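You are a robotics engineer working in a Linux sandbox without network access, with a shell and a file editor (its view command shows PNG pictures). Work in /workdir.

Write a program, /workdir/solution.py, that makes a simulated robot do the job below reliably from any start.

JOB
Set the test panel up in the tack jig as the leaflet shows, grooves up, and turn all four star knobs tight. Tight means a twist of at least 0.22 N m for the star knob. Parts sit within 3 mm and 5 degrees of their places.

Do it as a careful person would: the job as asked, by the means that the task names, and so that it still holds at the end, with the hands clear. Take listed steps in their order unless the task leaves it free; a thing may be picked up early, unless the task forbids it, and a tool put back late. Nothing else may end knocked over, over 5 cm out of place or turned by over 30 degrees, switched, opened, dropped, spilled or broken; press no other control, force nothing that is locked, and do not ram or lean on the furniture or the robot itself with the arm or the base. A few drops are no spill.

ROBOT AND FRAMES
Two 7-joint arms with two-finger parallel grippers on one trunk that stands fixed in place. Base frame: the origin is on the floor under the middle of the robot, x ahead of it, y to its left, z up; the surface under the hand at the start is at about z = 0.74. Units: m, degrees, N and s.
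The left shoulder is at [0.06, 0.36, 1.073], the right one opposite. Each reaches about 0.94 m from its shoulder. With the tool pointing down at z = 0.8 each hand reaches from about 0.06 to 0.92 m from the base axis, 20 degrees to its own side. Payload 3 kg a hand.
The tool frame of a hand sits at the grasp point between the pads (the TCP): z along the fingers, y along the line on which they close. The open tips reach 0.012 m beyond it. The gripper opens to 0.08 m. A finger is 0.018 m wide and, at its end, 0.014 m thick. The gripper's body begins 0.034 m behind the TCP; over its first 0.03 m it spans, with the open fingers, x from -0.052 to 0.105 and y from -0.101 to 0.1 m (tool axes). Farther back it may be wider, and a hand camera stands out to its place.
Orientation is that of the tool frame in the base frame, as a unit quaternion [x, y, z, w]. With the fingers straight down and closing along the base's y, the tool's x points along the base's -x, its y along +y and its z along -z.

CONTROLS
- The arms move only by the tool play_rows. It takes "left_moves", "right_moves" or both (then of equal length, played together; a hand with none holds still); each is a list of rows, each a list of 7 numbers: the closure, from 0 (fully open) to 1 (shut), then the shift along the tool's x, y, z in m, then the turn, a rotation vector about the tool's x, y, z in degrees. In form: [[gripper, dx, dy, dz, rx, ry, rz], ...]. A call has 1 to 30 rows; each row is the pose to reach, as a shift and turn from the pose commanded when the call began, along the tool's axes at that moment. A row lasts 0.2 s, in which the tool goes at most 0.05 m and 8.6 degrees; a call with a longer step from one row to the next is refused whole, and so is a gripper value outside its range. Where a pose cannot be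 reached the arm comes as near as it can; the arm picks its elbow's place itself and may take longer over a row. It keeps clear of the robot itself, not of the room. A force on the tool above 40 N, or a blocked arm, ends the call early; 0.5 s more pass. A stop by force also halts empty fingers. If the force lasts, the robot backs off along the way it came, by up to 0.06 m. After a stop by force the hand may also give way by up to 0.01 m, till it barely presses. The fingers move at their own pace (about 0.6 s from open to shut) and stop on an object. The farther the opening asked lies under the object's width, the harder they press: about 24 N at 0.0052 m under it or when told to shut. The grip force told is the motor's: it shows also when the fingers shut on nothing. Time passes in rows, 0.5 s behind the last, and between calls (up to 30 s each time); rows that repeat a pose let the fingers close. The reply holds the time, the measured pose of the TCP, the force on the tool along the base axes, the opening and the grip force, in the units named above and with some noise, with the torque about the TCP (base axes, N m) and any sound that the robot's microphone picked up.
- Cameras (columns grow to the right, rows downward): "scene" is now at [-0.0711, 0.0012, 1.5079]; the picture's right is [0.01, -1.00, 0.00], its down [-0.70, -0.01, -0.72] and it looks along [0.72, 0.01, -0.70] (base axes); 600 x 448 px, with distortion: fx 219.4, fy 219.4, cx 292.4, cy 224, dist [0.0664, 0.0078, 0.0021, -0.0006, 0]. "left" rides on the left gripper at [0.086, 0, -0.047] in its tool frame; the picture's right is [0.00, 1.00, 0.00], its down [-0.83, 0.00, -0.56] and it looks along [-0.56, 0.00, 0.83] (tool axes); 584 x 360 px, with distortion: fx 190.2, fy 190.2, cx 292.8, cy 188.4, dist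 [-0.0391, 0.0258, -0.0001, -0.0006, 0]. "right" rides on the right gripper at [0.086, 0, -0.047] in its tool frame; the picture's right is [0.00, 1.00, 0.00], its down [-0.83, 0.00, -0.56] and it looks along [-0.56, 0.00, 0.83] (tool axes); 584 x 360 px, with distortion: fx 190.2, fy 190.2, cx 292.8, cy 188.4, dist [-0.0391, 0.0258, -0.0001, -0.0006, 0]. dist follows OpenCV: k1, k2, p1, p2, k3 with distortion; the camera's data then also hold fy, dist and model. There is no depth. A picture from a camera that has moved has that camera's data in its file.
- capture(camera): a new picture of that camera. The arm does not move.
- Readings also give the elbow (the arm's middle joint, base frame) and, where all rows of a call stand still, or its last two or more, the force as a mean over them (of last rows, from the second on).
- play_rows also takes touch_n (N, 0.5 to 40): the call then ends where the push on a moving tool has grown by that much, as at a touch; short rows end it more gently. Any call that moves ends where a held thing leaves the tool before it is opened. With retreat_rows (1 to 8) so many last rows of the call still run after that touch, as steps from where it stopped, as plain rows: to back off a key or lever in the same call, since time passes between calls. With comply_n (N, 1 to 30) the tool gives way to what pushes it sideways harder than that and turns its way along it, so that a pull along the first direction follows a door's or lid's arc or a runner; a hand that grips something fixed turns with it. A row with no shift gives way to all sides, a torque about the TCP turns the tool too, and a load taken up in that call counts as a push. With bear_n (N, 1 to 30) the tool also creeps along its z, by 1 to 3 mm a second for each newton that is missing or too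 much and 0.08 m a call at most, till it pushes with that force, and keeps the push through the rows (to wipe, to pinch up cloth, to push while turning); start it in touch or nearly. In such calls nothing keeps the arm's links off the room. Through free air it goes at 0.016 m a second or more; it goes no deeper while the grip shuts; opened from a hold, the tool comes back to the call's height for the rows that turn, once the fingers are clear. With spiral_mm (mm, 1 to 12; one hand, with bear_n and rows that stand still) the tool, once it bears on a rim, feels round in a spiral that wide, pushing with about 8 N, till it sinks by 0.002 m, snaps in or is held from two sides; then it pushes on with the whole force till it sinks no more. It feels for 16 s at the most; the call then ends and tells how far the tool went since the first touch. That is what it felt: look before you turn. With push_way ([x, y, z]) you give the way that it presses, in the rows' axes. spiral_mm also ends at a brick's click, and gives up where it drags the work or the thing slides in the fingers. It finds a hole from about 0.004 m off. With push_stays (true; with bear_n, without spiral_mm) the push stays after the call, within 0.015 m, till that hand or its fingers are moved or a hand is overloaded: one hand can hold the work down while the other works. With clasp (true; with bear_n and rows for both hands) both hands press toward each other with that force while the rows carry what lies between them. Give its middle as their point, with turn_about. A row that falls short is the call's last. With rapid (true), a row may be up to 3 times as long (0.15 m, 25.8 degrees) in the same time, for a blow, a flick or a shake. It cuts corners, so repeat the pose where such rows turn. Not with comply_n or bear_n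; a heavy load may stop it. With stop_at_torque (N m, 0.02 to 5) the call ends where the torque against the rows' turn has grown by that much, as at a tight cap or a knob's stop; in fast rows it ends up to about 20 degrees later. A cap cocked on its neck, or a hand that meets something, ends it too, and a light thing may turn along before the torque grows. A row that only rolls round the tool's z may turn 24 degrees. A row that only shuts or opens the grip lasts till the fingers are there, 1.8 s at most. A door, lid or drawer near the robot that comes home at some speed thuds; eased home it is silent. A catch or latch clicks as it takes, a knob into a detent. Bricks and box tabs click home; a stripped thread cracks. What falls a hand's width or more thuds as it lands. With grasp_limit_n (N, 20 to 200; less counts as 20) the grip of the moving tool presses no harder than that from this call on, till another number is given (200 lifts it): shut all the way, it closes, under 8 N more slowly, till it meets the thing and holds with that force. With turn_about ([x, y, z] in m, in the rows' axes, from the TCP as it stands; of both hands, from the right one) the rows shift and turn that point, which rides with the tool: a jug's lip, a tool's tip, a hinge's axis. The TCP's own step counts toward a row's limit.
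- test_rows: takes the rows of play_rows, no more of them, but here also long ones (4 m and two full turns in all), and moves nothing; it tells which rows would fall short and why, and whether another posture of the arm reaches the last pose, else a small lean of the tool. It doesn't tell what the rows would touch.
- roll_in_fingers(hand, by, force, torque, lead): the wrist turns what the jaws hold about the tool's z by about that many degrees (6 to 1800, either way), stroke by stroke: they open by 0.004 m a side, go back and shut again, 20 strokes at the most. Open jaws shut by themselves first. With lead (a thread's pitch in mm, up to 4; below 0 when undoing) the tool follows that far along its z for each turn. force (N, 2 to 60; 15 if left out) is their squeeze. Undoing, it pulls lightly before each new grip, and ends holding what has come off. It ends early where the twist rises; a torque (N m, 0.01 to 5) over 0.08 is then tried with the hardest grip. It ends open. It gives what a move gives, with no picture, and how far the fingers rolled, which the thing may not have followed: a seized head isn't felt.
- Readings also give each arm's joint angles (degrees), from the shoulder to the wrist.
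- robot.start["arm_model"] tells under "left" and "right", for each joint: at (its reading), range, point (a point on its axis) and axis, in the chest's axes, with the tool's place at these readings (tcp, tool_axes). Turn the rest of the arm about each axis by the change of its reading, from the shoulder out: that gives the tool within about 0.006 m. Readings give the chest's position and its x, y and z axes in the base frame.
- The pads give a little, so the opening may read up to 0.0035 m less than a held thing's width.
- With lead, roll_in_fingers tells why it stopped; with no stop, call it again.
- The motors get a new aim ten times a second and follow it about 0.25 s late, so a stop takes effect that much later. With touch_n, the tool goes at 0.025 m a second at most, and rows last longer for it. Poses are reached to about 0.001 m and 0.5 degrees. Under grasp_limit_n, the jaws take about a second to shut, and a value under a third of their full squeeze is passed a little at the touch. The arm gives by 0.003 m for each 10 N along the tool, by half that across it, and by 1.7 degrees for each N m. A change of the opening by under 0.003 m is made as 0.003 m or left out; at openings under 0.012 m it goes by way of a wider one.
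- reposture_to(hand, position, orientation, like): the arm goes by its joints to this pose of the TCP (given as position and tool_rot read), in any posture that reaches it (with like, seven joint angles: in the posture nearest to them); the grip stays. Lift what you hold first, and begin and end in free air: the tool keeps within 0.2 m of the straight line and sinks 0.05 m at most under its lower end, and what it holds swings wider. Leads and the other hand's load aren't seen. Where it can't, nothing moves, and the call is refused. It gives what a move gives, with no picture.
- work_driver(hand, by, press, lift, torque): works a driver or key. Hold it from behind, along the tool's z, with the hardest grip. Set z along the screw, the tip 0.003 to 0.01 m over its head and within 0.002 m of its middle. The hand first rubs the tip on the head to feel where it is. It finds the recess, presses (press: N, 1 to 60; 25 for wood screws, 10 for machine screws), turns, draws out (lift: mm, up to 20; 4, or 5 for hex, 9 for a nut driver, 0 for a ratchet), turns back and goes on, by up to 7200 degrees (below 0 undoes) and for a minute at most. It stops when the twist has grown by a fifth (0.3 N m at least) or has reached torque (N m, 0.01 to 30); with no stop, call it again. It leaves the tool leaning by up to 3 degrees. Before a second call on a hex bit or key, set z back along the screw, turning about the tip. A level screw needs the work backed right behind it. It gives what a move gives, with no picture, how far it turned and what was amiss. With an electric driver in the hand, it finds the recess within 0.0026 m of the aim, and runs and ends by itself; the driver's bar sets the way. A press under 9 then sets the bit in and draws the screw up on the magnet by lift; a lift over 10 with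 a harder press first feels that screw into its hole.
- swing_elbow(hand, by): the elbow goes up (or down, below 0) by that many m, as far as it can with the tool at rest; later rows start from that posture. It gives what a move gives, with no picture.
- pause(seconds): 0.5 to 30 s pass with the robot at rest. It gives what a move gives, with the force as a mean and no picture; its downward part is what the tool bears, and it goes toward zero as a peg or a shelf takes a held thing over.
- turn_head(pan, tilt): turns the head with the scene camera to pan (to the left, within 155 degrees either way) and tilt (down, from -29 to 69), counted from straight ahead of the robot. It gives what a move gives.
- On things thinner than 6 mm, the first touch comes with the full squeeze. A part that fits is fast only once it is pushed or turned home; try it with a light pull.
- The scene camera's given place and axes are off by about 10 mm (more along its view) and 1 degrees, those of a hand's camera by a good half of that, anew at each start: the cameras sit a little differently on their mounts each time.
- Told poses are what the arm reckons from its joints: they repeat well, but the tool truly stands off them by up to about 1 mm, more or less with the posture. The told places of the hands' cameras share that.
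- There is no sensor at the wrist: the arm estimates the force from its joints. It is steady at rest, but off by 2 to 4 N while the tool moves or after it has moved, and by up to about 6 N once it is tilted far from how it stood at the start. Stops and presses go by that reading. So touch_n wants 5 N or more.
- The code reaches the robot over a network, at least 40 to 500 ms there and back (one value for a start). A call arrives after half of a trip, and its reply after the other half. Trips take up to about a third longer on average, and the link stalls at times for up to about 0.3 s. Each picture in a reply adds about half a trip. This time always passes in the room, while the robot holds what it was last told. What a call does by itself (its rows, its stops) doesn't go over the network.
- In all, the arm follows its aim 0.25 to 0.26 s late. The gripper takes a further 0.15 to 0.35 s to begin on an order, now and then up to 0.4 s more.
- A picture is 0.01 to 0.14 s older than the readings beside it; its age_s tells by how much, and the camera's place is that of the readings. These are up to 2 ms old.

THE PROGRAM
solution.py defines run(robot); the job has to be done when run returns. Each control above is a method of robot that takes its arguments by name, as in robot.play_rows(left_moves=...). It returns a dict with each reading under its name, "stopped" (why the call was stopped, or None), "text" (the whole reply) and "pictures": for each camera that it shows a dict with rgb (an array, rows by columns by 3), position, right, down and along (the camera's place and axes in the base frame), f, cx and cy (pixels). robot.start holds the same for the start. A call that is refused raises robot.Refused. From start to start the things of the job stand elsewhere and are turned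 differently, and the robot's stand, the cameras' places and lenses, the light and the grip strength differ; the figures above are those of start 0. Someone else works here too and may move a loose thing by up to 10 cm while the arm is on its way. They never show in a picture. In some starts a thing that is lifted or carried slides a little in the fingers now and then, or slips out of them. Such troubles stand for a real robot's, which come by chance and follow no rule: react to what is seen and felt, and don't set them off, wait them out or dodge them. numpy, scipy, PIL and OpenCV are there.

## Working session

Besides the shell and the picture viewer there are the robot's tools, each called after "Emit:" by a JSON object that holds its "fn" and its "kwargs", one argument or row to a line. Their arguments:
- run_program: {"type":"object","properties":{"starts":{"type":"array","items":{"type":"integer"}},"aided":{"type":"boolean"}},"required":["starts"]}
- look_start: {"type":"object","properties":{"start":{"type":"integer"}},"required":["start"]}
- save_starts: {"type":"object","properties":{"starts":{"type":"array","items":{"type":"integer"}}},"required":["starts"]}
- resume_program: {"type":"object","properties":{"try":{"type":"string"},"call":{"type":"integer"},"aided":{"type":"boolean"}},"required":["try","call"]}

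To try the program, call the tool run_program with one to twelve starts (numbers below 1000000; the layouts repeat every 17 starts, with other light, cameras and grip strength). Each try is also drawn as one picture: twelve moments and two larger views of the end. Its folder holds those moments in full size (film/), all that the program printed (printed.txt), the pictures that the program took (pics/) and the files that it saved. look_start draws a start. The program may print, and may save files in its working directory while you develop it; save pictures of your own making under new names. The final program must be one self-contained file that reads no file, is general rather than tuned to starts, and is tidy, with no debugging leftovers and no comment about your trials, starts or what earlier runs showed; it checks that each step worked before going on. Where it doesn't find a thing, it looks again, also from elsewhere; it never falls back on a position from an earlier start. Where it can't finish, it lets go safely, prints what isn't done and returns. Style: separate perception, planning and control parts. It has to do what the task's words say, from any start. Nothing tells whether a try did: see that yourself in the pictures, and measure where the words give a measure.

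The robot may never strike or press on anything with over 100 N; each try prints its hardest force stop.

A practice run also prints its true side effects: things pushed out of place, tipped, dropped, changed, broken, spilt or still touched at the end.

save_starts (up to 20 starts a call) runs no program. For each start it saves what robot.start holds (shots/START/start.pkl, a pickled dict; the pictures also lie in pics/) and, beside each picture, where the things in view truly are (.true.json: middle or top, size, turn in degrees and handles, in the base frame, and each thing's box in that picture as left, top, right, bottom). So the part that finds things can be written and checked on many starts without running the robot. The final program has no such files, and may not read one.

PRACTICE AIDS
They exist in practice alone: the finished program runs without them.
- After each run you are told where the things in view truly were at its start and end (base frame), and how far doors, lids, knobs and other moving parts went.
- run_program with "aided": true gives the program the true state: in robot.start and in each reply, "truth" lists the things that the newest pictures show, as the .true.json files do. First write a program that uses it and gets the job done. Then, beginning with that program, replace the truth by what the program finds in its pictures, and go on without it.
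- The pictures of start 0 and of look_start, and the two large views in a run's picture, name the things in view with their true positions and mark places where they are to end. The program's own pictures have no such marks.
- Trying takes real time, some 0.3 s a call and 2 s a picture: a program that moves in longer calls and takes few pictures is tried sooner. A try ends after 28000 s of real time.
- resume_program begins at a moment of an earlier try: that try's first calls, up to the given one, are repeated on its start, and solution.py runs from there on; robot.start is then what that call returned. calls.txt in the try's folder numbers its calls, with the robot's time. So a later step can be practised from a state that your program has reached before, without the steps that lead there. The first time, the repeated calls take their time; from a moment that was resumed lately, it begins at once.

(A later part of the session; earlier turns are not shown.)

```bash
cd /workdir/dev; cat src/50_reach.py src/52_plan.py src/60_arm.py
```

```text
# ======================================================================
# Planning: what an arm can reach
# ======================================================================

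MAX_OPENING = 0.08
POINTING_DOWN = np.diag([-1.0, 1.0, -1.0])


def reading_pose(reply, side):
    return Pose(reply[side + "_position"], Rotation.from_quat(reply[side + "_tool_rot"]).as_matrix())


def hand_pose(position, yaw=0.0, lean=0.0):
    """The tool pointing down, turned about the vertical, then leant about its closing line toward its camera."""
    return Pose(position, turn(UP, yaw) @ turn((0, 1, 0), -lean) @ POINTING_DOWN)


class Reach:
    """The limits of one arm: how far its wrist gets from its shoulder, and how far its hand turns."""

    ARM_LENGTH, LEAST_SPARE = 0.7194, 0.006
    WRIST_BEHIND_TOOL, WRIST_OFF_AXIS = 0.207, 0.088
    ROLL_RANGE = (-200.0, 114.0)

    def __init__(self, start, side):
        self.shoulder = np.array(start["chest position"]) + start["arm_model"][side]["point"][0]
        self.sign = 1 if side == "left" else -1

    def wrist(self, pose):
        """From the shoulder to the middle of the wrist."""
        axis = pose.R[:, 2]
        offset = pose.p - self.WRIST_BEHIND_TOOL * axis - self.shoulder
        return offset - self.WRIST_OFF_AXIS * unit(offset - axis * (offset @ axis))

    def spare(self, pose):
        """Metres by which the arm is short of its full stretch."""
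        return self.ARM_LENGTH - float(np.linalg.norm(self.wrist(pose)))

    def roll(self, pose):
        """About what the last joint reads at this pose, with the elbow up."""
        x, y, _ = (unit(self.wrist(pose)) - 0.5 * UP) @ pose.R
        centre = np.mean(self.ROLL_RANGE)
        return centre + wrap(-self.sign * np.degrees(np.arctan2(y, -x)) - centre)

    def split(self, pose):
        """The tool's orientation as a swing away from straight down and a yaw within the wrist's range."""
        axis = np.cross(-UP, pose.R[:, 2])
        swing = unit(axis) * np.arctan2(np.linalg.norm(axis), -pose.R[2, 2])
        yaw = Pose(R=Rotation.from_rotvec(-swing).as_matrix() @ pose.R @ POINTING_DOWN).yaw
        x, y, _ = self.wrist(pose)
        about = self.sign * self.roll(pose) + np.degrees(np.arctan2(y, x))
        return swing, about + wrap(yaw - about)

    def allows(self, pose):
        return self.spare(pose) > self.LEAST_SPARE and self.ROLL_RANGE[0] < self.roll(pose) < self.ROLL_RANGE[1]

    def blend(self, start, goal, shares):
        """Poses at these shares of the straight way, with the hand turning the way its wrist allows."""
        (swing_a, yaw_a), (swing_b, yaw_b) = self.split(start), self.split(goal)
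        return [Pose(start.p + (goal.p - start.p) * t,
                     Rotation.from_rotvec(swing_a + (swing_b - swing_a) * t).as_matrix()
                     @ turn(UP, yaw_a + (yaw_b - yaw_a) * t) @ POINTING_DOWN) for t in shares]

    def turning(self, start, goal):
        (swing_a, yaw_a), (swing_b, yaw_b) = self.split(start), self.split(goal)
        return abs(yaw_b - yaw_a) + np.degrees(np.linalg.norm(swing_b - swing_a))

    def between(self, start, goal, step=0.04):
        """The rows of the straight way, easing in and out."""
        length = max(np.linalg.norm(goal.p - start.p) / step, self.turning(start, goal) / 7.5)
        count = int(np.ceil(length)) + 2 if length > 1 else 1
        pace = np.minimum(np.minimum(np.arange(1, count + 1), np.arange(count, 0, -1)) / 3, 1)
        return self.blend(start, goal, np.cumsum(pace) / pace.sum())
# ======================================================================
# Planning: the leaflet's steps, grips and clear ways
# ======================================================================

@dataclass(eq=False)
class Slot:
    """A part's place in the jig. It first meets the jig or its neighbours `entry` metres above that place."""
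    kind: Kind
    place: Pose
    entry: float
    name: str


def leaflet():
    """The steps in their order; within a step, the places that the right arm can't reach come first."""
    depths, ends = {1: "far", -1: "near"}, {1: "left", -1: "right"}
    corners = [(a, b, f"{depths[a]} {ends[b]}") for b in (1, -1) for a in (1, -1)]
    return [
        [Slot(BACKING, Pose((a * 0.027, 0, 0)), 0.005, depths[a]) for a in (1, -1)],
        [Slot(TAB, Pose((a * 0.022, b * 0.096, 0)), 0.005, name) for a, b, name in corners],
        [Slot(MIDDLE, Pose((0, 0, 0.015)), 0.022, "")],
        [Slot(SILL, Pose.flat(a * 0.0475, 0, 0.015, 90 - 90 * a), 0.022, depths[a]) for a in (-1, 1)],
        [Slot(PIN, Pose((a * HOLE_X, b * HOLE_Y, -0.016)), 0.016, name) for a, b, name in corners],
        [Slot(CLAMP, Pose((a * STUD_X, 0, 0.053)), 0.022, depths[a]) for a in (1, -1)],
        [Slot(KNOB, Pose((a * STUD_X, b * STUD_Y, 0.065)), 0.010, name) for a, b, name in corners],
    ]


@dataclass(eq=False)
class Grip:
    """A way to hold a part: the tool's pose in the part's frame, and the width between the pads."""
    tool: Pose
    width: float
    cost: float


def grip_at(kind, x, y, tip, top, yaw, lean, width, cost):
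    """Pads closing along `yaw` on faces that end at height `top`, with their lowest corner at height `tip`."""
    sin, cos = np.sin(np.radians(lean)), np.cos(np.radians(lean))
    height = tip + 0.012 * cos + 0.009 * abs(sin)
    patch = np.stack(np.meshgrid(np.linspace(-0.009, 0.009, 19), [0], np.linspace(-0.007, 0.012, 20)), -1).reshape(-1, 3)
    patch = hand_pose((0, 0, height), yaw, lean)(patch)
    centre = patch[patch[:, 2] < top].mean(0)
    tool = hand_pose((x - centre[0], y - centre[1], height), yaw, lean)
    part = tool.inv()(kind.model.cloud)
    gap = min(solid.distance(part).min() for solid in gripper_model(round(width, 3)).solids if solid.tag == "body")
    return Grip(tool, width, cost) if gap > 0.003 else None


@lru_cache(maxsize=None)
def grips(kind):
    """The grips worth trying on this kind of part. A lean below zero lifts the camera, which shows the work best."""
    if kind.is_long:
        x, tip, top, width = {BACKING: (0, 2.5, 15, 18), MIDDLE: (0, 2.5, 11, 54), SILL: (14, 24, 38, 22), CLAMP: (0, 2, 12, 22)}[kind]
        best = -22 if kind is CLAMP else -10
        rows = [(x, y, tip, top, yaw, lean, width, (y / 15) ** 2 + ((lean - best) / 20) ** 2)
                for y in (0, -10, 10, -20, 20) for lean in (18, 10, 0, -10, -16, -22, -28, -34)
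                for yaw in ((90, -90) if kind is SILL else (90,))]
    elif kind is TAB:
        rows = [(0, 0, tip, 37, yaw, lean, width, ((tip - 22) / 8) ** 2 + ((lean + 10) / 20) ** 2)
                for tip in (19, 22, 25, 28) for lean in (20, 10, 0, -10, -20) for yaw, width in ((0, 30), (90, 26))]
    elif kind is PIN:
        rows = [(x, 0, tip, 49, 0, lean, 22, ((tip - 35) / 5) ** 2 + ((lean + 10) / 25) ** 2 + (x / 3) ** 2)
                for tip in (35, 38, 41, 43, 45) for lean in (12, 0, -8, -14, -20, -24) for x in ((0, -1.5, -3) if lean < -10 else (0,))]
    else:
        rows = [(0, 0, 13, 26, 0, lean, 34, (lean / 15) ** 2) for lean in (0, -8, -14, -20, 8, 14)]
    made = [grip_at(kind, *mm(x, y, tip, top), yaw, lean, width * MM, cost) for x, y, tip, top, yaw, lean, width, cost in rows]
    return [grip for grip in made if grip]


@lru_cache(maxsize=None)
def presses(kind):
    """Ways to set both finger tips on the top of a long part, one behind the other along its length."""
    made = []
    for yaw, lean in itertools.product((0, 180), (0, -12, -24, -30, -35, -40, -44)):
        tool = hand_pose((0, 0, 0), yaw, lean)
        corner = tool((-0.009 if lean else 0, 0, 0.012))
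        spot = np.array([0.014 if kind is SILL else 0.006 if kind is BACKING and lean else 0, 0, kind.height])
        made.append(Grip(tool.shifted(spot - corner), 0.06, (lean / 30) ** 2))
    return made


class Obstacles:
    """The surfaces of the things on the table, as points."""

    def __init__(self, things, table_z):
        self.table_z = table_z
        self.points = np.vstack([thing.pose(thing.kind.model.cloud) for thing in things])
        self.points = self.points[self.points[:, 2] > table_z + 0.001]

    def near(self, point, radius):
        return self.points[np.linalg.norm(self.points[:, :2] - point[:2], axis=1) < radius]

    def clearance(self, tool, opening, points):
        """The least gap between the hand and the points; what lies lower than the finger tips doesn't count."""
        model = gripper_model(round(opening, 3))
        bottom = tool(model.corners)[:, 2].min()
        local = tool.inv()(points[points[:, 2] > bottom - 0.001])
        gaps = [0.05]
        for solid in model.solids:
            close = local[(np.abs(local - solid.centre) < solid.extent + 0.012).all(1)]
            gaps.append(solid.distance(close).min(initial=0.05) - (0.001 if solid.tag == "body" else 0))
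        return min(gaps) if bottom > self.table_z else -1.0

    @cached_property
    def relief(self):
        """The greatest height within about a centimetre, on a grid of 5 mm."""
        heights = np.full((300, 400), self.table_z, np.float32)
        np.maximum.at(heights, self.cell(self.points), self.points[:, 2])
        return cv2.dilate(heights, np.ones((5, 5)))

    @staticmethod
    def cell(points):
        return tuple(np.clip(((points[:, :2] + (0, 1)) / 0.005).astype(int), 0, (299, 399)).T)

    def route(self, reach, start, goal, body, detours=()):
        """Waypoints of the lowest way, straight or by one of the detours, on which the body clears everything."""
        count = int(np.linalg.norm(goal.p - start.p) / 0.007 + reach.turning(start, goal) / 5) + 3
        shares = np.linspace(0, 1, count)
        straight = reach.blend(start, goal, shares)
        turned = np.array([body @ tool.R.T for tool in straight])
        ways = []
        for via in [(start.p + goal.p) / 2, *detours]:
            first, second = (np.linalg.norm(via[:2] - end.p[:2]) + 1e-6 for end in (start, goal))
            bend = int(np.clip(round(count * first / (first + second)), 1, count - 2))
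            spots = np.column_stack([np.interp(shares, shares[[0, bend, -1]], (start.p[k], via[k], goal.p[k])) for k in (0, 1)])
            below = self.relief[self.cell((turned[..., :2] + spots[:, None]).reshape(-1, 2))].reshape(count, -1)
            heights = np.maximum((below - turned[..., 2]).max(1) + 0.012, [tool.p[2] for tool in straight])
            corners = taut_string(shares, heights)
            heights = np.interp(shares, shares[corners], heights[corners])
            tools = [Pose((*spots[i], heights[i]), straight[i].R) for i in sorted({*corners, bend if ways else 0})]
            if not ways or all(reach.allows(tool) for tool in tools):
                fall = heights + turned[..., 2].min(1) - self.table_z
                ways.append((fall.mean() * (first + second + 0.1) + 0.1 * fall.max() + 0.01 * bool(ways) * (first + second), tools))
        return min(ways, key=lambda way: way[0])[1]


def taut_string(xs, ys):
    """The indices of the points that a string drawn tight over all of them touches."""
    touched = []
    for i in range(len(xs)):
        while len(touched) > 1 and np.interp(xs[touched[-1]], (xs[touched[-2]], xs[i]), (ys[touched[-2]], ys[i])) > ys[touched[-1]] - 1e-6:
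            touched.pop()
        touched.append(i)
    return touched


@dataclass(eq=False)
class Stand:
    """Where the tool stands to take or leave a part, and how wide it opens there."""
    part: Pose
    tool: Pose
    opening: float
    cost: float


def best_stand(reach, grip, options, obstacles, gaps, rise):
    """The cheapest of the (part pose, cost) options at which the arm can hold this grip, and also `rise` above it."""
    best, points = None, None
    ranked = []
    for part, cost in options:
        tool = part @ grip.tool
        spare = min(reach.spare(tool), reach.spare(tool.raised(rise)))
        if spare > reach.LEAST_SPARE and reach.allows(tool):
            roll = reach.roll(tool) - np.mean(reach.ROLL_RANGE)
            ranked.append((cost + ramp(spare, 0.035, 0.006) ** 2 + 0.3 * (roll / 150) ** 4, part, tool))
    for cost, part, tool in sorted(ranked, key=lambda row: row[0]):
        if best and cost >= best.cost:
            break
        points = obstacles.near(part.p, 0.15) if points is None else points
        for gap in gaps:
            opening = min(grip.width + 2 * gap, MAX_OPENING)
            clearance = obstacles.clearance(tool, opening, points)
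            total = cost + 2 * ramp(clearance, 0.006, 0.001) ** 2 + (gaps[0] - gap) * 100
            if clearance > 0.001 and (best is None or total < best.cost):
                best = Stand(part, tool, opening, total)
    return best


@dataclass(eq=False)
class Transfer:
    side: str
    thing: Thing
    grip: Grip
    take: Stand
    leave: Stand

    @property
    def cost(self):
        return self.grip.cost + self.take.cost + self.leave.cost


@dataclass(eq=False)
class Drag:
    side: str
    thing: Thing
    press: Grip
    shifts: list


HOVER = 0.085
THREAD_TRAVEL = 0.0075
TAKING_GAPS = (0.008, 0.005, 0.003)


class Bench:
    """What is known of the table: the jig, the loose things and the parts that are in their slots."""

    def __init__(self, reaches, jig, outline):
        self.reaches, self.outline = reaches, outline
        self.jig = Thing(JIG, jig)
        self.table_z = jig.p[2] - PLATE_THICKNESS
        self.loose = []
        self.fitted = {}
        self.detours = jig([(x, y, 0) for x, y in itertools.product((-0.15, -0.1, 0, 0.1), (-0.16, -0.05, 0, 0.05, 0.16))
                            if x == -0.15 or abs(y) > 0.1])

    def things(self, without=None):
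        return [thing for thing in (self.jig, *self.loose, *self.fitted.values()) if thing is not without]

    def bodies(self, without=None):
        return [thing.body for thing in self.things(without)]

    def obstacles(self, without=None):
        return Obstacles(self.things(without), self.table_z)

    def slot_options(self, slot):
        """The (pose, cost) at which a part may be let go in its slot; a pin may slide the last of the way alone."""
        place = self.jig.pose @ slot.place
        if slot.kind is PIN:
            return [((place @ Pose.flat(0, 0, 0, half + extra)).raised(up), 300 * up + abs(extra) / 20)
                    for half in (0, 180) for extra in (0, -4, 4) for up in (0, 0.004, 0.008, 0.011)]
        place = place.raised(THREAD_TRAVEL) if slot.kind is KNOB else place
        return [(place @ symmetry, 0.0) for symmetry in slot.kind.symmetries]

    def knob_stand(self, slot):
        """The arm and its stand for turning a knob that is on its stud, as upright as its reach allows."""
        obstacles = self.obstacles(self.fitted[slot])
        options = [(self.jig.pose @ slot.place @ symmetry, 0.0) for symmetry in KNOB.symmetries]
        stands = [(grip, side, best_stand(reach, grip, options, obstacles, (0.009,), 0.05))
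                  for grip in grips(KNOB) for side, reach in self.reaches.items()]
        return min((row for row in stands if row[2]), key=lambda row: 3 * row[0].cost + row[2].cost)[1:]

    def transfers(self, things, options, sides=("left", "right")):
        """The best way for each arm to move each thing to one of the (pose, cost) options, cheapest first."""
        plans = []
        for thing in things:
            obstacles = self.obstacles(thing)
            poses = [(thing.pose @ symmetry, 0.0) for symmetry in thing.kind.symmetries]
            for side in sides:
                reach, best = self.reaches[side], None
                for grip in sorted(grips(thing.kind), key=lambda grip: grip.cost):
                    if best and grip.cost >= best.cost:
                        break
                    take = best_stand(reach, grip, poses, obstacles, TAKING_GAPS, HOVER)
                    leave = take and best_stand(reach, grip, options, obstacles, (0.0025,), 0.06)
                    if leave and (best is None or Transfer(side, thing, grip, take, leave).cost < best.cost):
                        best = Transfer(side, thing, grip, take, leave)
                plans += [best] if best else []
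        return sorted(plans, key=lambda plan: plan.cost)

    def has_room(self, kind, pose, obstacles, gap):
        """Whether a part could stand at this pose, well on the table and this far from everything else."""
        corners = pose([(a * kind.half[0], b * kind.half[1], 0) for a in SIGNS for b in SIGNS])
        if min(cv2.pointPolygonTest(self.outline, tuple(corner[:2]), True) for corner in corners) < 0.012:
            return False
        local = pose.inv()(obstacles.near(pose.p, 0.2))[:, :2]
        return not (np.abs(local) < kind.half + gap).all(1).any()

    def free_spots(self, thing, sides, count=3):
        """Free (pose, cost) on the table for this thing that these arms reach well, near the jig's front."""
        obstacles, front = self.obstacles(thing), self.jig.pose((-0.17, 0, -PLATE_THICKNESS))
        offsets = sorted(itertools.product(np.arange(-0.03, 0.25, 0.015), np.arange(-0.45, 0.46, 0.03)), key=lambda v: np.hypot(*v))
        spots = []
        for gap, offset in itertools.product((0.035, 0.02), offsets):
            pose = Pose(front + (*offset, 0), self.jig.pose.R)
            reached = all(self.reaches[side].spare(hand_pose(pose.p + UP * 0.02)) > 0.03 for side in sides)
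            if reached and self.has_room(thing.kind, pose, obstacles, gap):
                spots.append(pose)
                if len(spots) == count:
                    break
        return spots

    def relay(self, things, slot):
        """A move by one arm to a place from which the other arm can take the part on to its slot."""
        for thing in sorted(things, key=lambda thing: np.linalg.norm(thing.pose.p - self.jig.pose.p)):
            for spot in self.free_spots(thing, self.reaches):
                options = [(spot @ symmetry, 0.0) for symmetry in thing.kind.symmetries]
                first = self.transfers([thing], options)
                if first and self.could_go_on(thing, first[0].leave.part, slot):
                    return first[0]
        return None

    def could_go_on(self, thing, pose, slot):
        before, thing.pose = thing.pose, pose
        onward = self.transfers([thing], self.slot_options(slot))
        thing.pose = before
        return bool(onward)

    def drag(self, things):
        """A short slide over the table, lengthwise and then across, after which a long part is easy to grip."""
        slides = sorted(itertools.product(np.arange(-0.18, 0.181, 0.012), np.arange(-0.12, 0.121, 0.03)),
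                        key=lambda v: abs(v[0]) + 1.5 * abs(v[1]))
        for limit, thing in itertools.product((0.3, 1.0, 2.5), things):
            obstacles = self.obstacles(thing)
            side = min(self.reaches, key=lambda side: np.linalg.norm(self.reaches[side].shoulder - thing.pose.p))
            reach, grip = self.reaches[side], min(grips(thing.kind), key=lambda grip: grip.cost)
            for across, along in slides:
                shifts = [thing.pose.R @ (0, along, 0), thing.pose.R @ (across, along, 0)]
                goal = thing.pose.shifted(shifts[1])
                options = [(goal @ symmetry, 0.0) for symmetry in thing.kind.symmetries]
                stand = best_stand(reach, grip, options, obstacles, TAKING_GAPS[:1], HOVER)
                if stand is None or stand.cost > limit or np.linalg.norm(shifts[1]) < 0.01:
                    continue
                way = [shifts[0] * t for t in np.linspace(0, 1, 5)] + [shifts[0] + (shifts[1] - shifts[0]) * t for t in np.linspace(0, 1, 12)]
                if not all(self.has_room(thing.kind, thing.pose.shifted(v), obstacles, min(0.006, np.linalg.norm(v) / 3 - 0.002)) for v in way):
                    continue
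                for press in sorted(presses(thing.kind), key=lambda press: press.cost):
                    stands = (best_stand(reach, press, [(thing.pose.shifted(v), 0.0)], obstacles, (0.0,), 0.05) for v in way)
                    if all(stand and stand.cost < 2.5 for stand in stands):
                        return Drag(side, thing, press, shifts)
        return None
# ======================================================================
# Control: one arm
# ======================================================================

class Arm:
    """Plays tool paths, given as poses in the base frame, and keeps the latest readings."""

    def __init__(self, robot, side, reach):
        self.robot, self.side, self.reach = robot, side, reach
        self.read(robot.start)
        self.aim = self.pose
        self.closure = 1 - min(self.opening / MAX_OPENING, 1.0)
        self.camera = None

    def read(self, reply):
        self.reply = reply
        self.pose = reading_pose(reply, self.side)
        self.force = np.array(reply[self.side + "_force"], float)
        self.torque = np.array(reply[self.side + "_torque"], float)
        self.opening = float(reply[self.side + "_opening"])
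        self.stopped = reply.get("stopped")

    def first_look(self, table_z):
        """A picture at rest, which also tells where the camera is said to sit and what the table top looks like."""
        picture = self.robot.capture(camera=self.side)["pictures"][self.side]
        self.camera = HandCamera(self.pose.inv() @ camera_pose(picture))
        view = View(picture, self.camera, self.opening)
        spots = np.stack(np.meshgrid(np.arange(0.58, 0.92, 0.01), np.arange(-0.5, 0.5, 0.01), [table_z]), -1).reshape(-1, 3)
        self.camera.table_tone = np.median(view.sample(view.project(spots[view.shows(spots)]), view.tone), axis=0)
        return view

    def look(self):
        picture = self.robot.capture(camera=self.side)["pictures"][self.side]
        return View(picture, self.camera, self.opening)

    def play(self, poses, free=True, **options):
        """Go through the poses, one to a row; tells whether all rows ran."""
        poses = list(poses)
        while poses:
            count = 1
            while count < min(len(poses), 30) and self.aim.angle_to(poses[count]) < 150:
                count += 1
            back = self.aim.inv()
            steps = [back @ pose for pose in poses[:count]]
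            rows = [[self.closure, *step.p.tolist(), *Rotation.from_matrix(step.R).as_rotvec(degrees=True).tolist()]
                    for step in steps]
            self.read(self.robot.play_rows(**{self.side + "_moves": rows}, **options))
            self.aim, poses = poses[count - 1], poses[count:]
            astray = np.linalg.norm(self.aim.p - self.pose.p) > (0.003 if free else 0.012)
            if self.stopped or astray or self.aim.angle_to(self.pose) > 4:
                self.aim = self.pose
                return False
            if free:
                self.aim = self.aim.toward(self.pose, 0.3)
        return True

    def move(self, *goals, step=0.04, rest=1, **options):
        """Go to each goal in turn along straight lines, and rest at the last."""
        poses, start = [], self.aim
        for goal in goals:
            poses += self.reach.between(start, goal, step)
            start = goal
        return self.play(poses + [start] * rest, **options)

    def local(self, way):
        return (way @ self.aim.R).tolist()

    def set_opening(self, opening, **options):
        self.closure = float(np.clip(1 - opening / MAX_OPENING, 0, 1))
        return self.play([self.aim] * 2, **options)

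    def roll(self, degrees, **options):
        """Turn what is between the fingers stroke by stroke; gives the degrees rolled, and ends with the fingers open."""
        self.read(self.robot.roll_in_fingers(hand=self.side, by=min(degrees, 1800), force=15, **options))
        self.aim, self.closure = self.pose, 1 - self.opening / MAX_OPENING
        return abs(self.reply["fingers rolled"])
```

```bash
cd /workdir/dev; cat src/70_work.py x_dev.py x_exp.py build.py rl.py lib.py nv.sh tv.sh
```

```text
# ======================================================================
# Control: the job
# ======================================================================

NOMINAL_TABLE_Z = 0.74
PITCH = 0.00125
PROOF_TWIST = 0.45
PARTS = {BACKING: 2, TAB: 4, MIDDLE: 1, SILL: 2, PIN: 4, CLAMP: 2, KNOB: 4, RACK: 1}


class Setback(Exception):
    """A step didn't work out; the hand is empty and clear, and the step can be planned anew."""


class Fitter:
    def __init__(self, robot):
        self.robot = robot
        self.arms = {side: Arm(robot, side, Reach(robot.start, side)) for side in ("left", "right")}
        self.busy = set(self.arms)
        self.jig_for = {}
        self.bench = None

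    def use(self, side):
        """The arm on this side, with the other one out of its way."""
        for other in self.busy - {side}:
            self.park(self.arms[other])
        self.busy.add(side)
        return self.arms[side]

    def park(self, arm):
        arm.closure = 0.0
        goal = hand_pose((0.42, arm.reach.sign * 0.56, NOMINAL_TABLE_Z + 0.24))
        self.travel(arm, goal) if self.bench else arm.move(goal)
        self.busy.discard(arm.side)

    def travel(self, arm, goal, load=None, rest=2):
        """Up, over whatever lies in the way, and down to the goal. `load` is (thing, its pose in the tool's frame)."""
        body = gripper_model(round(arm.opening, 2)).cloud[::3]
        if load:
            body = np.vstack([body, load[1](load[0].kind.model.cloud[::2])])
        detours = self.bench.detours if load else ()
        return arm.move(*self.bench.obstacles(load and load[0]).route(arm.reach, arm.aim, goal, body, detours), goal, rest=rest)

    def picture_from(self, arm, pose):
        self.travel(arm, pose) if self.bench else arm.move(pose, rest=2)
        return arm.look()

    def get_bearings(self):
        """Find the jig, fit each hand's camera to it, and find the parts."""
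        views = []
        for arm in self.arms.values():
            arm.move(hand_pose((0.62, arm.reach.sign * 0.27, NOMINAL_TABLE_Z + 0.28), 0, -15), rest=2)
            views.append(arm.first_look(NOMINAL_TABLE_Z))
        rough = find_jig(views, NOMINAL_TABLE_Z)
        for side in self.arms:
            arm = self.use(side)
            s = arm.reach.sign
            stands = (((-0.03, 0, 0.13), 0, 0), ((-0.07, 0, 0.125), 0, 20), ((-0.02, s * 0.03, 0.135), -90, 0), ((-0.04, s * 0.05, 0.14), -180, 0))
            close = [self.picture_from(arm, hand_pose(rough.p + offset, s * yaw, lean)) for offset, yaw, lean in stands]
            self.jig_for[side] = calibrate(close, rough)
            for x, y, yaw, lean in ((0.78, 0.36, -90, -5), (0.80, 0.30, 0, 0), (0.64, 0.30, 0, -15)):
                views.append(self.picture_from(arm, hand_pose((x, s * y, rough.p[2] + 0.17), s * yaw, lean)))
        jig = self.jig_for["left"].toward(self.jig_for["right"], 0.5)
        top = TopView(views, (0.45, -0.62), (1.05, 0.62))
        self.bench = Bench({side: arm.reach for side, arm in self.arms.items()}, jig, top.table_outline(jig.p[2] - PLATE_THICKNESS))
        self.bench.loose = find_parts(top, self.bench.table_z, PARTS, [self.bench.jig])

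    def sight(self, arm, thing, expected, tool):
        """Look at a loose part from just above and bring it and its neighbours up to date; a change is a setback."""
        bench, view = self.bench, self.picture_from(arm, tool)
        fits = [fit_upright(thing.kind, expected, [view], bench.bodies(thing), by_colour) for by_colour in (True, False)]
        seen = max(fits, key=lambda fit: fit.score)
        note(' sight',round(seen.score,2),D(expected.inv()@seen.pose),truth_near(thing.kind,seen.pose))
        strayed = [other for other in bench.loose if other is not thing and is_gone(other, view, bench.bodies(other))]
        if seen.score > 0.3:
            thing.pose = Pose(seen.pose.p, expected.R) if thing.kind is PIN else seen.pose
        else:
            strayed.append(thing)
        for other in strayed:
            bench.loose.remove(other)
        for other in strayed:
            again = find_again(other, [view], bench.table_z, bench.things())
            bench.loose += [again] if again else []
        if strayed or np.linalg.norm(thing.pose(thing.kind.model.corners) - expected(thing.kind.model.corners), axis=1).max() > 0.004:
            raise Setback(f"the {(strayed or [thing])[0].kind.name} isn't where it was")

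    def take(self, plan):
        """Grip the part and lift it. Gives its pose in the tool's frame."""
        arm, thing = self.use(plan.side), plan.thing
        arm.closure = 1 - plan.take.opening / MAX_OPENING
        self.sight(arm, thing, plan.take.part, plan.take.tool.raised(HOVER))
        tool = thing.pose @ plan.grip.tool
        arm.move(tool.raised(0.04), rest=0)
        if not arm.move(tool, step=0.01, rest=1, touch_n=12):
            arm.move(tool.raised(HOVER))
            raise Setback(f"the fingers met something beside the {thing.kind.name}")
        arm.set_opening(0.0)
        if not -0.005 < arm.opening - plan.grip.width < 0.003:
            arm.set_opening(plan.take.opening)
            arm.move(tool.raised(HOVER))
            raise Setback(f"the grip missed the {thing.kind.name}")
        held, nominal = arm.pose.inv() @ thing.pose, plan.grip.tool.inv()
        arm.move(arm.aim.raised(0.02), step=0.01, rest=2)
        held = Pose((held.p[0], nominal.p[1], held.p[2]), nominal.R)
        view=arm.look(); seen,edges=fit_held(thing.kind,held,view,self.bench.bodies(thing))
        note(' lifted',D(seen@held.inv()),f'{edges.matched().mean():.2f}/{len(edges.index)}',truth_near(thing.kind,view.tool@held))
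        return held

    def drag(self, plan):
        """Slide a long part over the table under the finger tips."""
        arm, thing = self.use(plan.side), plan.thing
        arm.closure = 1 - plan.press.width / MAX_OPENING
        self.sight(arm, thing, thing.pose, (thing.pose @ plan.press.tool).raised(0.05))
        tool = thing.pose @ plan.press.tool
        arm.move(tool.raised(0.008), rest=0)
        arm.move(tool.raised(-0.004), step=0.002, rest=0, touch_n=6, free=False)
        start = arm.aim
        way = [start] * 3
        for shift in plan.shifts:
            way += arm.reach.between(way[-1], start.shifted(shift), 0.01)
        arm.play(way + way[-1:], free=False, bear_n=18, push_way=arm.local(-UP))
        arm.aim = arm.pose
        thing.pose = thing.pose.shifted((arm.pose.p - tool.p) * (1, 1, 0))
        arm.move(arm.aim.raised(0.05), step=0.02, rest=0)

    def lower(self, arm, tool, force=7):
        """Let the load down to the tool pose till it touches; gives how far above that pose it ended."""
        arm.move(tool.raised(-0.002), step=0.003, rest=0, touch_n=force, free=False)
        return arm.pose.p[2] - tool.p[2]

    def let_go(self, arm, opening):
        arm.aim = arm.pose
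        arm.set_opening(opening)
        arm.move(arm.aim.raised(0.06), step=0.02, rest=2)

    def set_down(self, plan, held):
        """Put the part that is held on the table, or in a spare hole."""
        arm, thing = self.arms[plan.side], plan.thing
        tool = plan.leave.part @ held.inv()
        self.travel(arm, tool.raised(0.022 if thing.kind is PIN else 0.01), (thing, held))
        self.mind_load(arm, plan)
        if self.lower(arm, tool) > 0.003:
            self.feel_in(arm)
        thing.pose = Pose((*(arm.pose @ held).p[:2], plan.leave.part.p[2]), plan.leave.part.R)
        self.let_go(arm, plan.leave.opening)

    def feel_in(self, arm):
        arm.play([arm.aim] * 3, free=False, bear_n=8, spiral_mm=3, push_way=arm.local(-UP))
        arm.aim = arm.pose

    def insert(self, plan, held, slot):
        """Bring the part that is held into its slot, and keep hold of it."""
        arm, thing, bench = self.arms[plan.side], plan.thing, self.bench
        place = bench.jig.pose.inv() @ plan.leave.part
        early = place.p[2] - slot.place.p[2]
        depth = slot.entry - early
        aside = slot.place.R @ (0.0015, 0, 0) if slot.kind is SILL else np.zeros(3)
        over = self.jig_for[arm.side] @ place.shifted(aside) @ held.inv()
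        if slot.kind is PIN:
            over = over.shifted(bench.jig.pose.R @ (np.sign(place.p[0]) * 0.004, 0, 0))
        self.travel(arm, over.raised(depth + (0.046 if slot.kind is PIN else 0.006)), (thing, held))
        if slot.kind is PIN:
            arm.move(arm.aim.raised(-0.04), step=0.01, rest=2)
        self.mind_load(arm, plan)
        view = arm.look()
        others = bench.bodies(thing)
        seen, edges = fit_held(thing.kind, held, view, others)
        jig, _ = fit_jig(self.jig_for[arm.side], view, others[1:] + [(thing.kind.model, view.tool @ held)])
        note(' vision',D(seen@held.inv()),f'{edges.matched().mean():.2f}/{len(edges.index)}','jig',D(self.jig_for[arm.side].inv()@jig),truth_near(thing.kind,view.tool@held),'open',arm.opening)
        if thing.kind.is_long:
            held = seen.shifted((0,0,held.p[2]-seen.p[2]))
        tool = jig @ place @ held.inv()
        for dx, dy in ((0, 0), (0, 1.3), (0, -1.3), (1.3, 0), (-1.3, 0), (0, 2.6), (0, -2.6)):
            spot = tool.shifted(jig.R @ (aside + mm(dx, dy, 0)))
            arm.move(spot.raised(depth + 0.003), step=0.005)
            short = self.lower(arm, spot)
            note('  lower',dx,dy,M(arm.pose.p-tool.p),arm.force)
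            if 0.002 < short < depth - 0.003:
                short = self.lower(arm, spot, 15)
                note('  firm',M(arm.pose.p-tool.p),arm.force)
            if short > 0.0025 and slot.kind in (BACKING, TAB, PIN, CLAMP) and early < 0.001:
                self.feel_in(arm)
                short = arm.pose.p[2] - tool.p[2]
                note('  spiral',M(arm.pose.p-tool.p),arm.force,(arm.stopped or '')[28:60])
            if short < max(0.0025,depth/3):
                break
            arm.move(arm.pose.raised(0.003), rest=0)
        else:
            note('  ALL BLOCKED')
        if slot.kind is SILL:
            final = tool.shifted(jig.R @ mm(0, dy, 0))
            arm.move(arm.aim.raised(0.0015), final.raised(0.001), step=0.001, rest=1, free=False)
            self.lower(arm, final)
            note('  slide',M(arm.pose.p-tool.p),arm.force)

    def mind_load(self, arm, plan):
        if arm.opening < plan.grip.width - 0.008:
            note('LOST',plan.thing.kind.name,M(arm.pose.p),arm.stopped)
            arm.set_opening(0.06)
            self.travel(arm, arm.aim.raised(0.08))
            arm.look(); snapshot(self,'lost'); note('truth',[(t['centre'],t['tilt'],t['foot_top_z']) for t in TRUTH[0] if t['name']==plan.thing.kind.name])
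            raise Exception('lost')

    def spin(self, arm, degrees):
        """Screw the knob between the fingers down by so many degrees; tells whether it came up tight before that."""
        start, rolled = arm.pose, 0.0
        for _ in range(6):
            rolled += arm.roll(degrees - rolled, torque=0.35, lead=PITCH / MM)
            note('  roll',round(rolled),arm.stopped,M(arm.pose.p-start.p))
            tight = bool(arm.stopped) and "torque asked" in arm.stopped
            arm.move(Pose(start.p - UP * PITCH * rolled / 360, arm.aim.R))
            if tight or degrees - rolled < 20:
                break
        return tight

    def is_fast(self, arm):
        """Whether the part between the fingers stays where it is under a light pull."""
        arm.set_opening(0.0)
        start = arm.aim
        arm.move(start.raised(0.006), step=0.002, rest=1, touch_n=10, free=False)
        rise = arm.pose.p[2] - start.p[2]
        note('  pull',M(rise),arm.force,arm.opening)
        arm.move(start, step=0.002, rest=1, free=False)
        return rise < 0.004

    def twist(self, arm, axis):
        """Shut the fingers on the knob, turn it a little further about its stud and give the twist that it bears."""
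        idle = arm.torque[2]
        arm.set_opening(0.0)
        for _ in range(10):
            arm.play([arm.aim.turned(UP, -1.5, axis)] * 2, free=False)
            note('   twist',round(arm.torque[2]-idle,2),arm.opening)
            if arm.torque[2] - idle > PROOF_TWIST:
                break
        return arm.torque[2] - idle

    def tighten(self, slot):
        """Turn a knob that is on its stud till it is tight; tells whether it had been tight already."""
        bench = self.bench
        side, stand = bench.knob_stand(slot)
        arm = self.use(side)
        tool = self.jig_for[side] @ bench.jig.pose.inv() @ stand.tool
        axis = self.jig_for[side](slot.place.p)
        arm.closure = 1 - stand.opening / MAX_OPENING
        view = self.picture_from(arm, tool.raised(0.04))
        knob = best_fit((KNOB,), self.jig_for[side] @ slot.place, [view], bench.bodies(bench.fitted[slot]))
        tool = tool.turned(UP, wrap(knob.pose.yaw - stand.part.yaw, 60), axis)
        note('tighten',slot.name,side,round(knob.score,2),truth_near(KNOB,knob.pose))
        arm.move(tool, step=0.01, rest=2)
        for turns in range(5):
            twist = self.twist(arm, axis)
            arm.aim = arm.pose
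            arm.set_opening(stand.opening)
            if twist > PROOF_TWIST:
                break
            self.spin(arm, 1080)
            arm.closure = 1 - stand.opening / MAX_OPENING
            arm.move(Pose(tool.p, arm.aim.R).raised(0.04), step=0.02, rest=0)
            view = self.picture_from(arm, tool.raised(0.04))
            knob = best_fit((KNOB,), self.jig_for[side] @ slot.place, [view], bench.bodies(bench.fitted[slot]))
            tool = tool.turned(UP, wrap(knob.pose.yaw - stand.part.yaw, 60), axis)
            note(' again',round(knob.score,2),truth_near(KNOB,knob.pose))
            arm.move(tool, step=0.01, rest=2)
        arm.move(arm.aim.raised(0.05), step=0.02, rest=0)
        return turns == 0

    def fill(self, slot, open_slots):
        bench = self.bench
        for _ in range(12):
          try:
            things = [thing for thing in bench.loose if thing.kind is slot.kind]
            plans = bench.transfers(things, bench.slot_options(slot))
            if plans:
                plan = plans[0]
                note(slot.kind.name,slot.name,plan.side,round(plan.cost,1),M(plan.grip.tool.p),'lean',round(np.degrees(np.arcsin(plan.grip.tool.R[2,0]))))
                self.insert(plan, self.take(plan), slot)
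                arm = self.arms[plan.side]
                if slot.kind is KNOB:
                    self.spin(arm, 1800)
                    self.is_fast(arm)
                self.let_go(arm, plan.leave.opening)
                bench.loose.remove(plan.thing)
                seen=fit_upright(slot.kind,self.jig_for[arm.side]@slot.place,[arm.look()],bench.bodies(),False)
                bench.fitted[slot] = Thing(slot.kind, bench.jig.pose @ slot.place)
                note(' end',round(seen.score,2),truth_near(slot.kind,Pose.flat(.755,.05,.76) @ slot.place))
                return
            relay = bench.relay(things, slot)
            if relay:
                note('relay',slot.kind.name,relay.side,M(relay.leave.part.p))
                self.set_down(relay, self.take(relay))
                continue
            drag = bench.drag(things) if slot.kind.is_long else None
            if not drag:
                break
            note('drag',slot.kind.name,M(drag.thing.pose.p),M(drag.shifts),'lean',round(np.degrees(np.arcsin(drag.press.tool.R[2,0]))))
            self.drag(drag)
          except Setback as e:
            note('setback',e)
        raise Setback(f"found no way to fit the {slot.name} {slot.kind.name}")
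# ---- development harness
import pickle,time,traceback,os
KINDS={k.name:k for k in (BACKING,TAB,MIDDLE,SILL,PIN,CLAMP,KNOB,RACK,JIG)}
LOG=[]; VIEWS=[]; LINES=[]; CALLS=[0]; TRUTH=[None]
def plain(x):
    if isinstance(x,Pose): return ('Pose',x.p.copy(),x.R.copy())
    if isinstance(x,Kind): return ('Kind',x.name)
    if isinstance(x,Model): return ('Model',[k.name for k in KINDS.values() if k.model is x][0])
    if isinstance(x,Thing): return ('Thing',x.kind.name,plain(x.pose),x.score)
    if isinstance(x,View): return ('View',x.number)
    if isinstance(x,(list,tuple)): return [plain(y) for y in x]
    if isinstance(x,dict): return {(k.name if hasattr(k,'name') else k):plain(v) for k,v in x.items()}
    if isinstance(x,(int,float,str,np.ndarray,np.generic,type(None))): return x
    return None
def rich(x):
    if isinstance(x,tuple):
        if x[0]=='Pose': return Pose(x[1],x[2])
        if x[0]=='Kind': return KINDS[x[1]]
        if x[0]=='Thing': return Thing(KINDS[x[1]],rich(x[2]),x[3])
    if isinstance(x,list): return [rich(y) for y in x]
    if isinstance(x,dict): return {k:rich(v) for k,v in x.items()}
    return x
def note(*a):
    LINES.append(f'[{CALLS[0]}] '+' '.join(str(x) for x in a)); open('notes.txt','a').write(LINES[-1]+'\n')
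def M(v): return np.round(np.asarray(v)*1000,1).tolist()
def D(pose): return f"{M(pose.p)} {np.round(Rotation.from_matrix(pose.R).as_rotvec(degrees=True),1).tolist()}"
_init=View.__init__
def _view_init(self,picture,camera=None,opening=0.08):
    _init(self,picture,camera,opening); self.number=len(VIEWS); VIEWS.append((dict(picture),camera,opening,CALLS[0]))
View.__init__=_view_init
DEPTH=[0]
def traced(f):
    def g(*a,**k):
        args=plain(a); DEPTH[0]+=1
        try: r=f(*a,**k)
        finally: DEPTH[0]-=1
        if not DEPTH[0]: LOG.append((f.__name__,CALLS[0],args,plain(k),plain(r),TRUTH[0]))
        return r
    return g
for _n in ('fit_upright','fit_held','fit_jig','find_parts','calibrate','fit_seated','check_held','find_tipped'):
    if _n in globals(): globals()[_n]=traced(globals()[_n])
class Spy:
    def __init__(s,r): s.r=r; s.start=r.start; s.Refused=r.Refused
    def __getattr__(s,n):
        def call(**k):
            CALLS[0]+=1; rep=getattr(s.r,n)(**k)
            if rep.get('truth'): TRUTH[0]=rep['truth']
            if n!='capture':
                sd='left' if 'left_moves' in k or k.get('hand')=='left' else 'right'
                o={a:b for a,b in k.items() if 'moves' not in a}
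                snd=[l for l in rep.get('text','').split('\n') if 'ound' in l or 'heard' in l]
                open('trace.txt','a').write(f"[{CALLS[0]}] t={rep['time_s']} {n} {sd} n={len(k.get(sd+'_moves',[]))} {o} p={M(rep[sd+'_position'])} F={rep[sd+'_force']} T={rep[sd+'_torque']} open={rep[sd+'_opening']} grip={rep[sd+'_grip_force']} j4={rep[sd+'_joint angles'][3]} j7={rep[sd+'_joint angles'][6]} stop={rep.get('stopped')} {snd}\n")
            s.last=rep
            return rep
        return call
def truth_near(kind,pose):
    best=None
    for t in TRUTH[0] or []:
        if t['name']==kind.name:
            d=np.array(t['centre'])-pose(kind.middle)
            if best is None or np.linalg.norm(d)<np.linalg.norm(best[0]): best=(d,t)
    return f"true {M(best[0])} yaw {wrap(best[1]['yaw']+90-pose.yaw,min(kind.period,180)):.1f} tilt {best[1]['tilt']}" if best else ''
def snapshot(F,name):
    slots=getattr(F,'slots',[])
    pickle.dump(plain(dict(cams={s:(a.camera.told,a.camera.error,a.camera.table_tone) for s,a in F.arms.items()},jig_for=F.jig_for,jig=F.bench.jig.pose,loose=F.bench.loose,
        fitted=[(s.kind.name,s.name,t) for s,t in F.bench.fitted.items()],busy=list(F.busy),outline=F.bench.outline))|dict(start={k:F.robot.start[k] for k in('chest position','arm_model')}),open(f'{name}.pkl','wb'))
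def restore(robot,path,steps):
    d=pickle.load(open(path,'rb'))
    robot.start={**d.pop('start'),**robot.start}
    d=rich(d); F=Fitter(robot)
    for s,a in F.arms.items():
        a.camera=HandCamera(d['cams'][s][0]); a.camera.error,a.camera.table_tone=d['cams'][s][1:]
    F.jig_for=d['jig_for']; F.busy=set(d['busy']); F.bench=Bench({s:a.reach for s,a in F.arms.items()},d['jig'],d['outline']); F.bench.loose=d['loose']
    for k,n,t in d['fitted']: F.bench.fitted[[s for st in steps for s in st if s.kind.name==k and s.name==n][0]]=t
    return F
def dump():
    cams={id(c):(plain(c.told),c.error,c.table_tone) for p,c,o,n in VIEWS if c}
    pickle.dump((LOG,[(p,cams.get(id(c)),o,n) for p,c,o,n in VIEWS]),open('log.pkl','wb'))
def harness(body):
    def run(robot):
        try: body(Spy(robot))
        except Exception: note(traceback.format_exc()); print(traceback.format_exc().strip().split("\n")[-1])
        dump()
    return run
# dataset of deliberate drops
def drop_one(F,slot,rng,where):
    B=F.bench; things=[t for t in B.loose if t.kind is slot.kind]
    plans=B.transfers(things,B.slot_options(slot))
    if not plans: return
    plan=plans[0]; arm=F.arms[plan.side]; held=F.take(plan); thing=plan.thing
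    goal=(plan.leave.part@held.inv()).raised(slot.entry+0.01)
    body=np.vstack([gripper_model(round(arm.opening,2)).cloud[::3],held(thing.kind.model.cloud[::2])])
    way=B.obstacles(thing).route(arm.reach,arm.aim,goal,body,B.detours)
    rows=[];a=arm.aim
    for g in way+[goal]: rows+=arm.reach.between(a,g); a=g
    note('route',slot.kind.name,slot.name,[np.round(M(B.jig.pose.inv()((w@held).p))).tolist() for w in way],len(rows))
    k=int(len(rows)*where); rows=rows[:k+3]
    k0=max(len(rows)-8,0)
    if k0: arm.play(rows[:k0],free=False)
    back=arm.aim.inv(); rr=[]
    for i,p in enumerate(rows[k0:]):
        st=back@p; rr.append([1.0 if i<len(rows)-k0-4 else 0.2,*st.p.tolist(),*Rotation.from_matrix(st.R).as_rotvec(degrees=True).tolist()])
    arm.read(F.robot.play_rows(**{arm.side+'_moves':rr})); arm.aim=arm.pose
    arm.set_opening(0.08); B.loose.remove(thing)
    last=arm.pose@held; spot=last(thing.kind.middle)
    views=[]; az=np.degrees(np.arctan2(*(spot-arm.reach.shoulder)[1::-1])); s=arm.reach.sign
    for yaw,lean,back in ((0,10,0.0),(-s*180,-20,0.02),(-s*90,0,0.0),(s*70,0,0.0)):
        p=hand_pose((spot[0],spot[1],B.table_z+0.135),az+yaw,lean); out=unit((spot-arm.reach.shoulder)*(1,1,0))
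        while arm.reach.spare(p)<0.02: p=p.shifted(-out*0.01)
        if arm.reach.allows(p): views.append(F.picture_from(arm,p))
    tr=[t for t in TRUTH[0] if t['name']==thing.kind.name and not any(np.linalg.norm(o.centre-t['centre'])<0.008 for o in B.things())]
    LOG.append(('drop',CALLS[0],plain([thing.kind,last,views,B.things(),B.table_z]),{},None,tr))
    note('drop',slot.kind.name,M(last.p),[(t['centre'],t['yaw'],t['tilt'],t['foot_top_z']) for t in tr])
    if tr:
        t=min(tr,key=lambda t:np.linalg.norm(t['centre']-spot)); R=turn(UP,t['yaw']+90)@turn((0,1,0) if thing.kind.is_long else (1,0,0),t['tilt'])
        B.loose.append(Thing(DUMMY[thing.kind],Pose(t['centre']-R@thing.kind.middle,R)))
DUMMY={k:Kind(k.name,k.model,k.colour,k.period) for k in KINDS.values()}
def main(robot):
    steps=leaflet(); F=Fitter(robot); F.get_bearings(); B=F.bench
    seed=int(abs(robot.start['left_position'][0])*1e4); rng=np.random.default_rng(seed)
    level=[0,0,2,4,4,4][seed%6]; note('level',level)
    try:
        for step in steps[:level]:
            for slot in step: F.fill(slot,[])
    except Exception as e: note('fill failed',e)
    todo=[s for st in steps[level:] for s in st]
    order=[s for s in todo if not s.kind.is_long][::-1]; rng.shuffle(order)
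    longs=[s for s in todo if s.kind.is_long]; rng.shuffle(longs)
    for slot in order[:8]+longs[:3]:
        try: drop_one(F,slot,rng,rng.uniform(0.3,1.0))
        except Setback as e: note('setback',e)
    for a in F.arms.values(): F.park(a)
run=harness(main)
import sys,glob,os
here=os.path.dirname(os.path.abspath(__file__))
parts=[open(here+'/doc.py').read().rstrip()+'\n\n' if os.path.exists(here+'/doc.py') else '',open(here+'/hdr.py').read().rstrip()]
s=parts[0]+parts[1]
for f in sorted(glob.glob(here+'/src/*.py'))+sys.argv[1:]: s+='\n\n\n'+open(f).read().strip()
open('/workdir/solution.py','w').write(s+'\n')
compile(s,'solution.py','exec')
from lib import *
KINDS={k.name:k for k in (BACKING,TAB,MIDDLE,SILL,PIN,CLAMP,KNOB,RACK,JIG)}
class Run:
    def __init__(s,name):
        s.dir=glob.glob(f'/workdir/runs/{name}*')[0]; s.log,s.raw=pickle.load(open(s.dir+'/log.pkl','rb')); s.cams={}; s.v={}
    def view(s,i):
        if i not in s.v:
            p,c,o,n=s.raw[i]; cam=None
            if c:
                key=tuple(c[1])
                if key not in s.cams: s.cams[key]=HandCamera(Pose(c[0][1],c[0][2])); s.cams[key].error=c[1]; s.cams[key].table_tone=c[2]
                cam=s.cams[key]
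            s.v[i]=View(p,cam,o); s.v[i].call=n
        return s.v[i]
    def at(s,call): return s.view([i for i,r in enumerate(s.raw) if r[3]<=call][-1])
    def rich(s,x):
        if isinstance(x,tuple):
            if x[0]=='Pose': return Pose(x[1],x[2])
            if x[0]=='Kind': return KINDS[x[1]]
            if x[0]=='Model': return KINDS[x[1]].model
            if x[0]=='Thing': return Thing(KINDS[x[1]],s.rich(x[2]),x[3])
            if x[0]=='View': return s.view(x[1])
        if isinstance(x,list): return [s.rich(y) for y in x]
        if isinstance(x,dict): return {k:s.rich(v) for k,v in x.items()}
        return x
    def calls(s,name): return [(n,s.rich(a),s.rich(k),s.rich(r),t) for f,n,a,k,r,t in s.log if f==name]
def M(v): return np.round(np.asarray(v)*1000,1).tolist()
def D(pose): return f"{M(pose.p)} {np.round(Rotation.from_matrix(pose.R).as_rotvec(degrees=True),1).tolist()}"
def around(view,pts,m=25):
    u=view.project(pts); h,w=view.rgb.shape[:2]
    return (*np.clip(u.min(0)-m,0,(w,h)),*np.clip(u.max(0)+m,0,(w,h)))
import glob,pickle,json,os
_here=os.path.dirname(os.path.abspath(__file__))
exec(open(_here+'/hdr.py').read())
for _f in sorted(glob.glob(_here+'/src/*.py')): exec(compile(open(_f).read(),_f,'exec'))
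TOLD=Pose((0.0857,0,-0.0471),np.array([[0,-0.8264,-0.5631],[1,0,0],[0,-0.5631,0.8264]]))
_u,_s,_v=np.linalg.svd(TOLD.R);TOLD.R=_u@_v
def draw(view,sets=(),scale=3,crop=None,gain=1.3,flip=True,pts=()):
    im=cv2.resize(np.clip(view.rgb*gain,0,255).astype(np.uint8),None,fx=scale,fy=scale,interpolation=cv2.INTER_CUBIC)
    f=lambda p:tuple(np.round((p+0.5)*scale-0.5).astype(int))
    for e in sets:
        for k,p in enumerate(e.pixels):
            ok=hasattr(e,'offset') and e.weight[k]>0.1 and abs(e.offset[k])<1
            cv2.circle(im,f(p),1,(0,255,0) if ok else (255,0,0),-1)
    for p in pts: cv2.circle(im,f(p),1,(0,255,255),-1)
    if crop is not None:
        x0,y0,x1,y1=[int(c*scale) for c in crop]; im=im[max(y0,0):y1,max(x0,0):x1]
    return np.ascontiguousarray(im[::-1,::-1] if flip else im)
def save(ims,cols=2,name='m'):
    h=max(i.shape[0] for i in ims);w=max(i.shape[1] for i in ims)
    ims=[cv2.copyMakeBorder(i,0,h-i.shape[0],0,w-i.shape[1],0) for i in ims]
    while len(ims)%cols: ims.append(0*ims[0])
    cv2.imwrite(f'/workdir/v/{name}.png',np.vstack([np.hstack(ims[i:i+cols]) for i in range(0,len(ims),cols)])[:,:,::-1])
def overlay(view,things,scale=2,flip=True,crop=None,label=True):
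    im=cv2.resize(view.rgb,None,fx=scale,fy=scale,interpolation=cv2.INTER_CUBIC)
    txt=[]
    for t in things:
        e=EdgeSet(view,t.kind.model,t.pose)
        for p in e.pixels: cv2.circle(im,tuple(np.round((p+.5)*scale-.5).astype(int)),0 if scale<3 else 1,(0,255,0),-1)
        if len(e.pixels) and label: txt.append((e.pixels.mean(0)*scale,f'{t.kind.name[:4]}{t.score:.2f}'))
    if flip: im=np.ascontiguousarray(im[::-1,::-1])
    for p,s in txt:
        if flip: p=np.array(im.shape[1::-1])-p
        cv2.putText(im,s,tuple(p.astype(int)),0,0.45,(255,255,0),1)
    if crop is not None: im=im[int(crop[1]*scale):int(crop[3]*scale),int(crop[0]*scale):int(crop[2]*scale)]
    return im
#!/bin/bash
# nv.sh RUN from to : notes, compact
f=$(ls -d /workdir/runs/$1*|head -1)
awk -v a=${2:-0} -v b=${3:-99999} '{n=substr($1,2)+0; if($1~/^\[/&&n>=a&&n<=b)print}' $f/notes.txt | sed 's/, /,/g; s/\.0\b//g; s/-0\b\([],]\)/0\1/g; s/  */ /g; s/ tilt 0//; s/ open.*//' | cut -c1-${4:-150}
#!/bin/bash
f=$(ls -d /workdir/runs/$1*|head -1)
awk -v a=${2:-0} -v b=${3:-99999} '{n=substr($1,2)+0; if(n>=a&&n<=b)print}' $f/trace.txt | sed "s/, /,/g; s/play_rows //; s/'push_way': [^]]*\]//; s/ T=[^]]*\]//; s/ j4=.* stop=/ /; s/None \[\]//; s/stopped in row//; s/the force on the tool changed.*/touch/; s/{} //; s/ hand)/)/" | cut -c1-${4:-190}
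```

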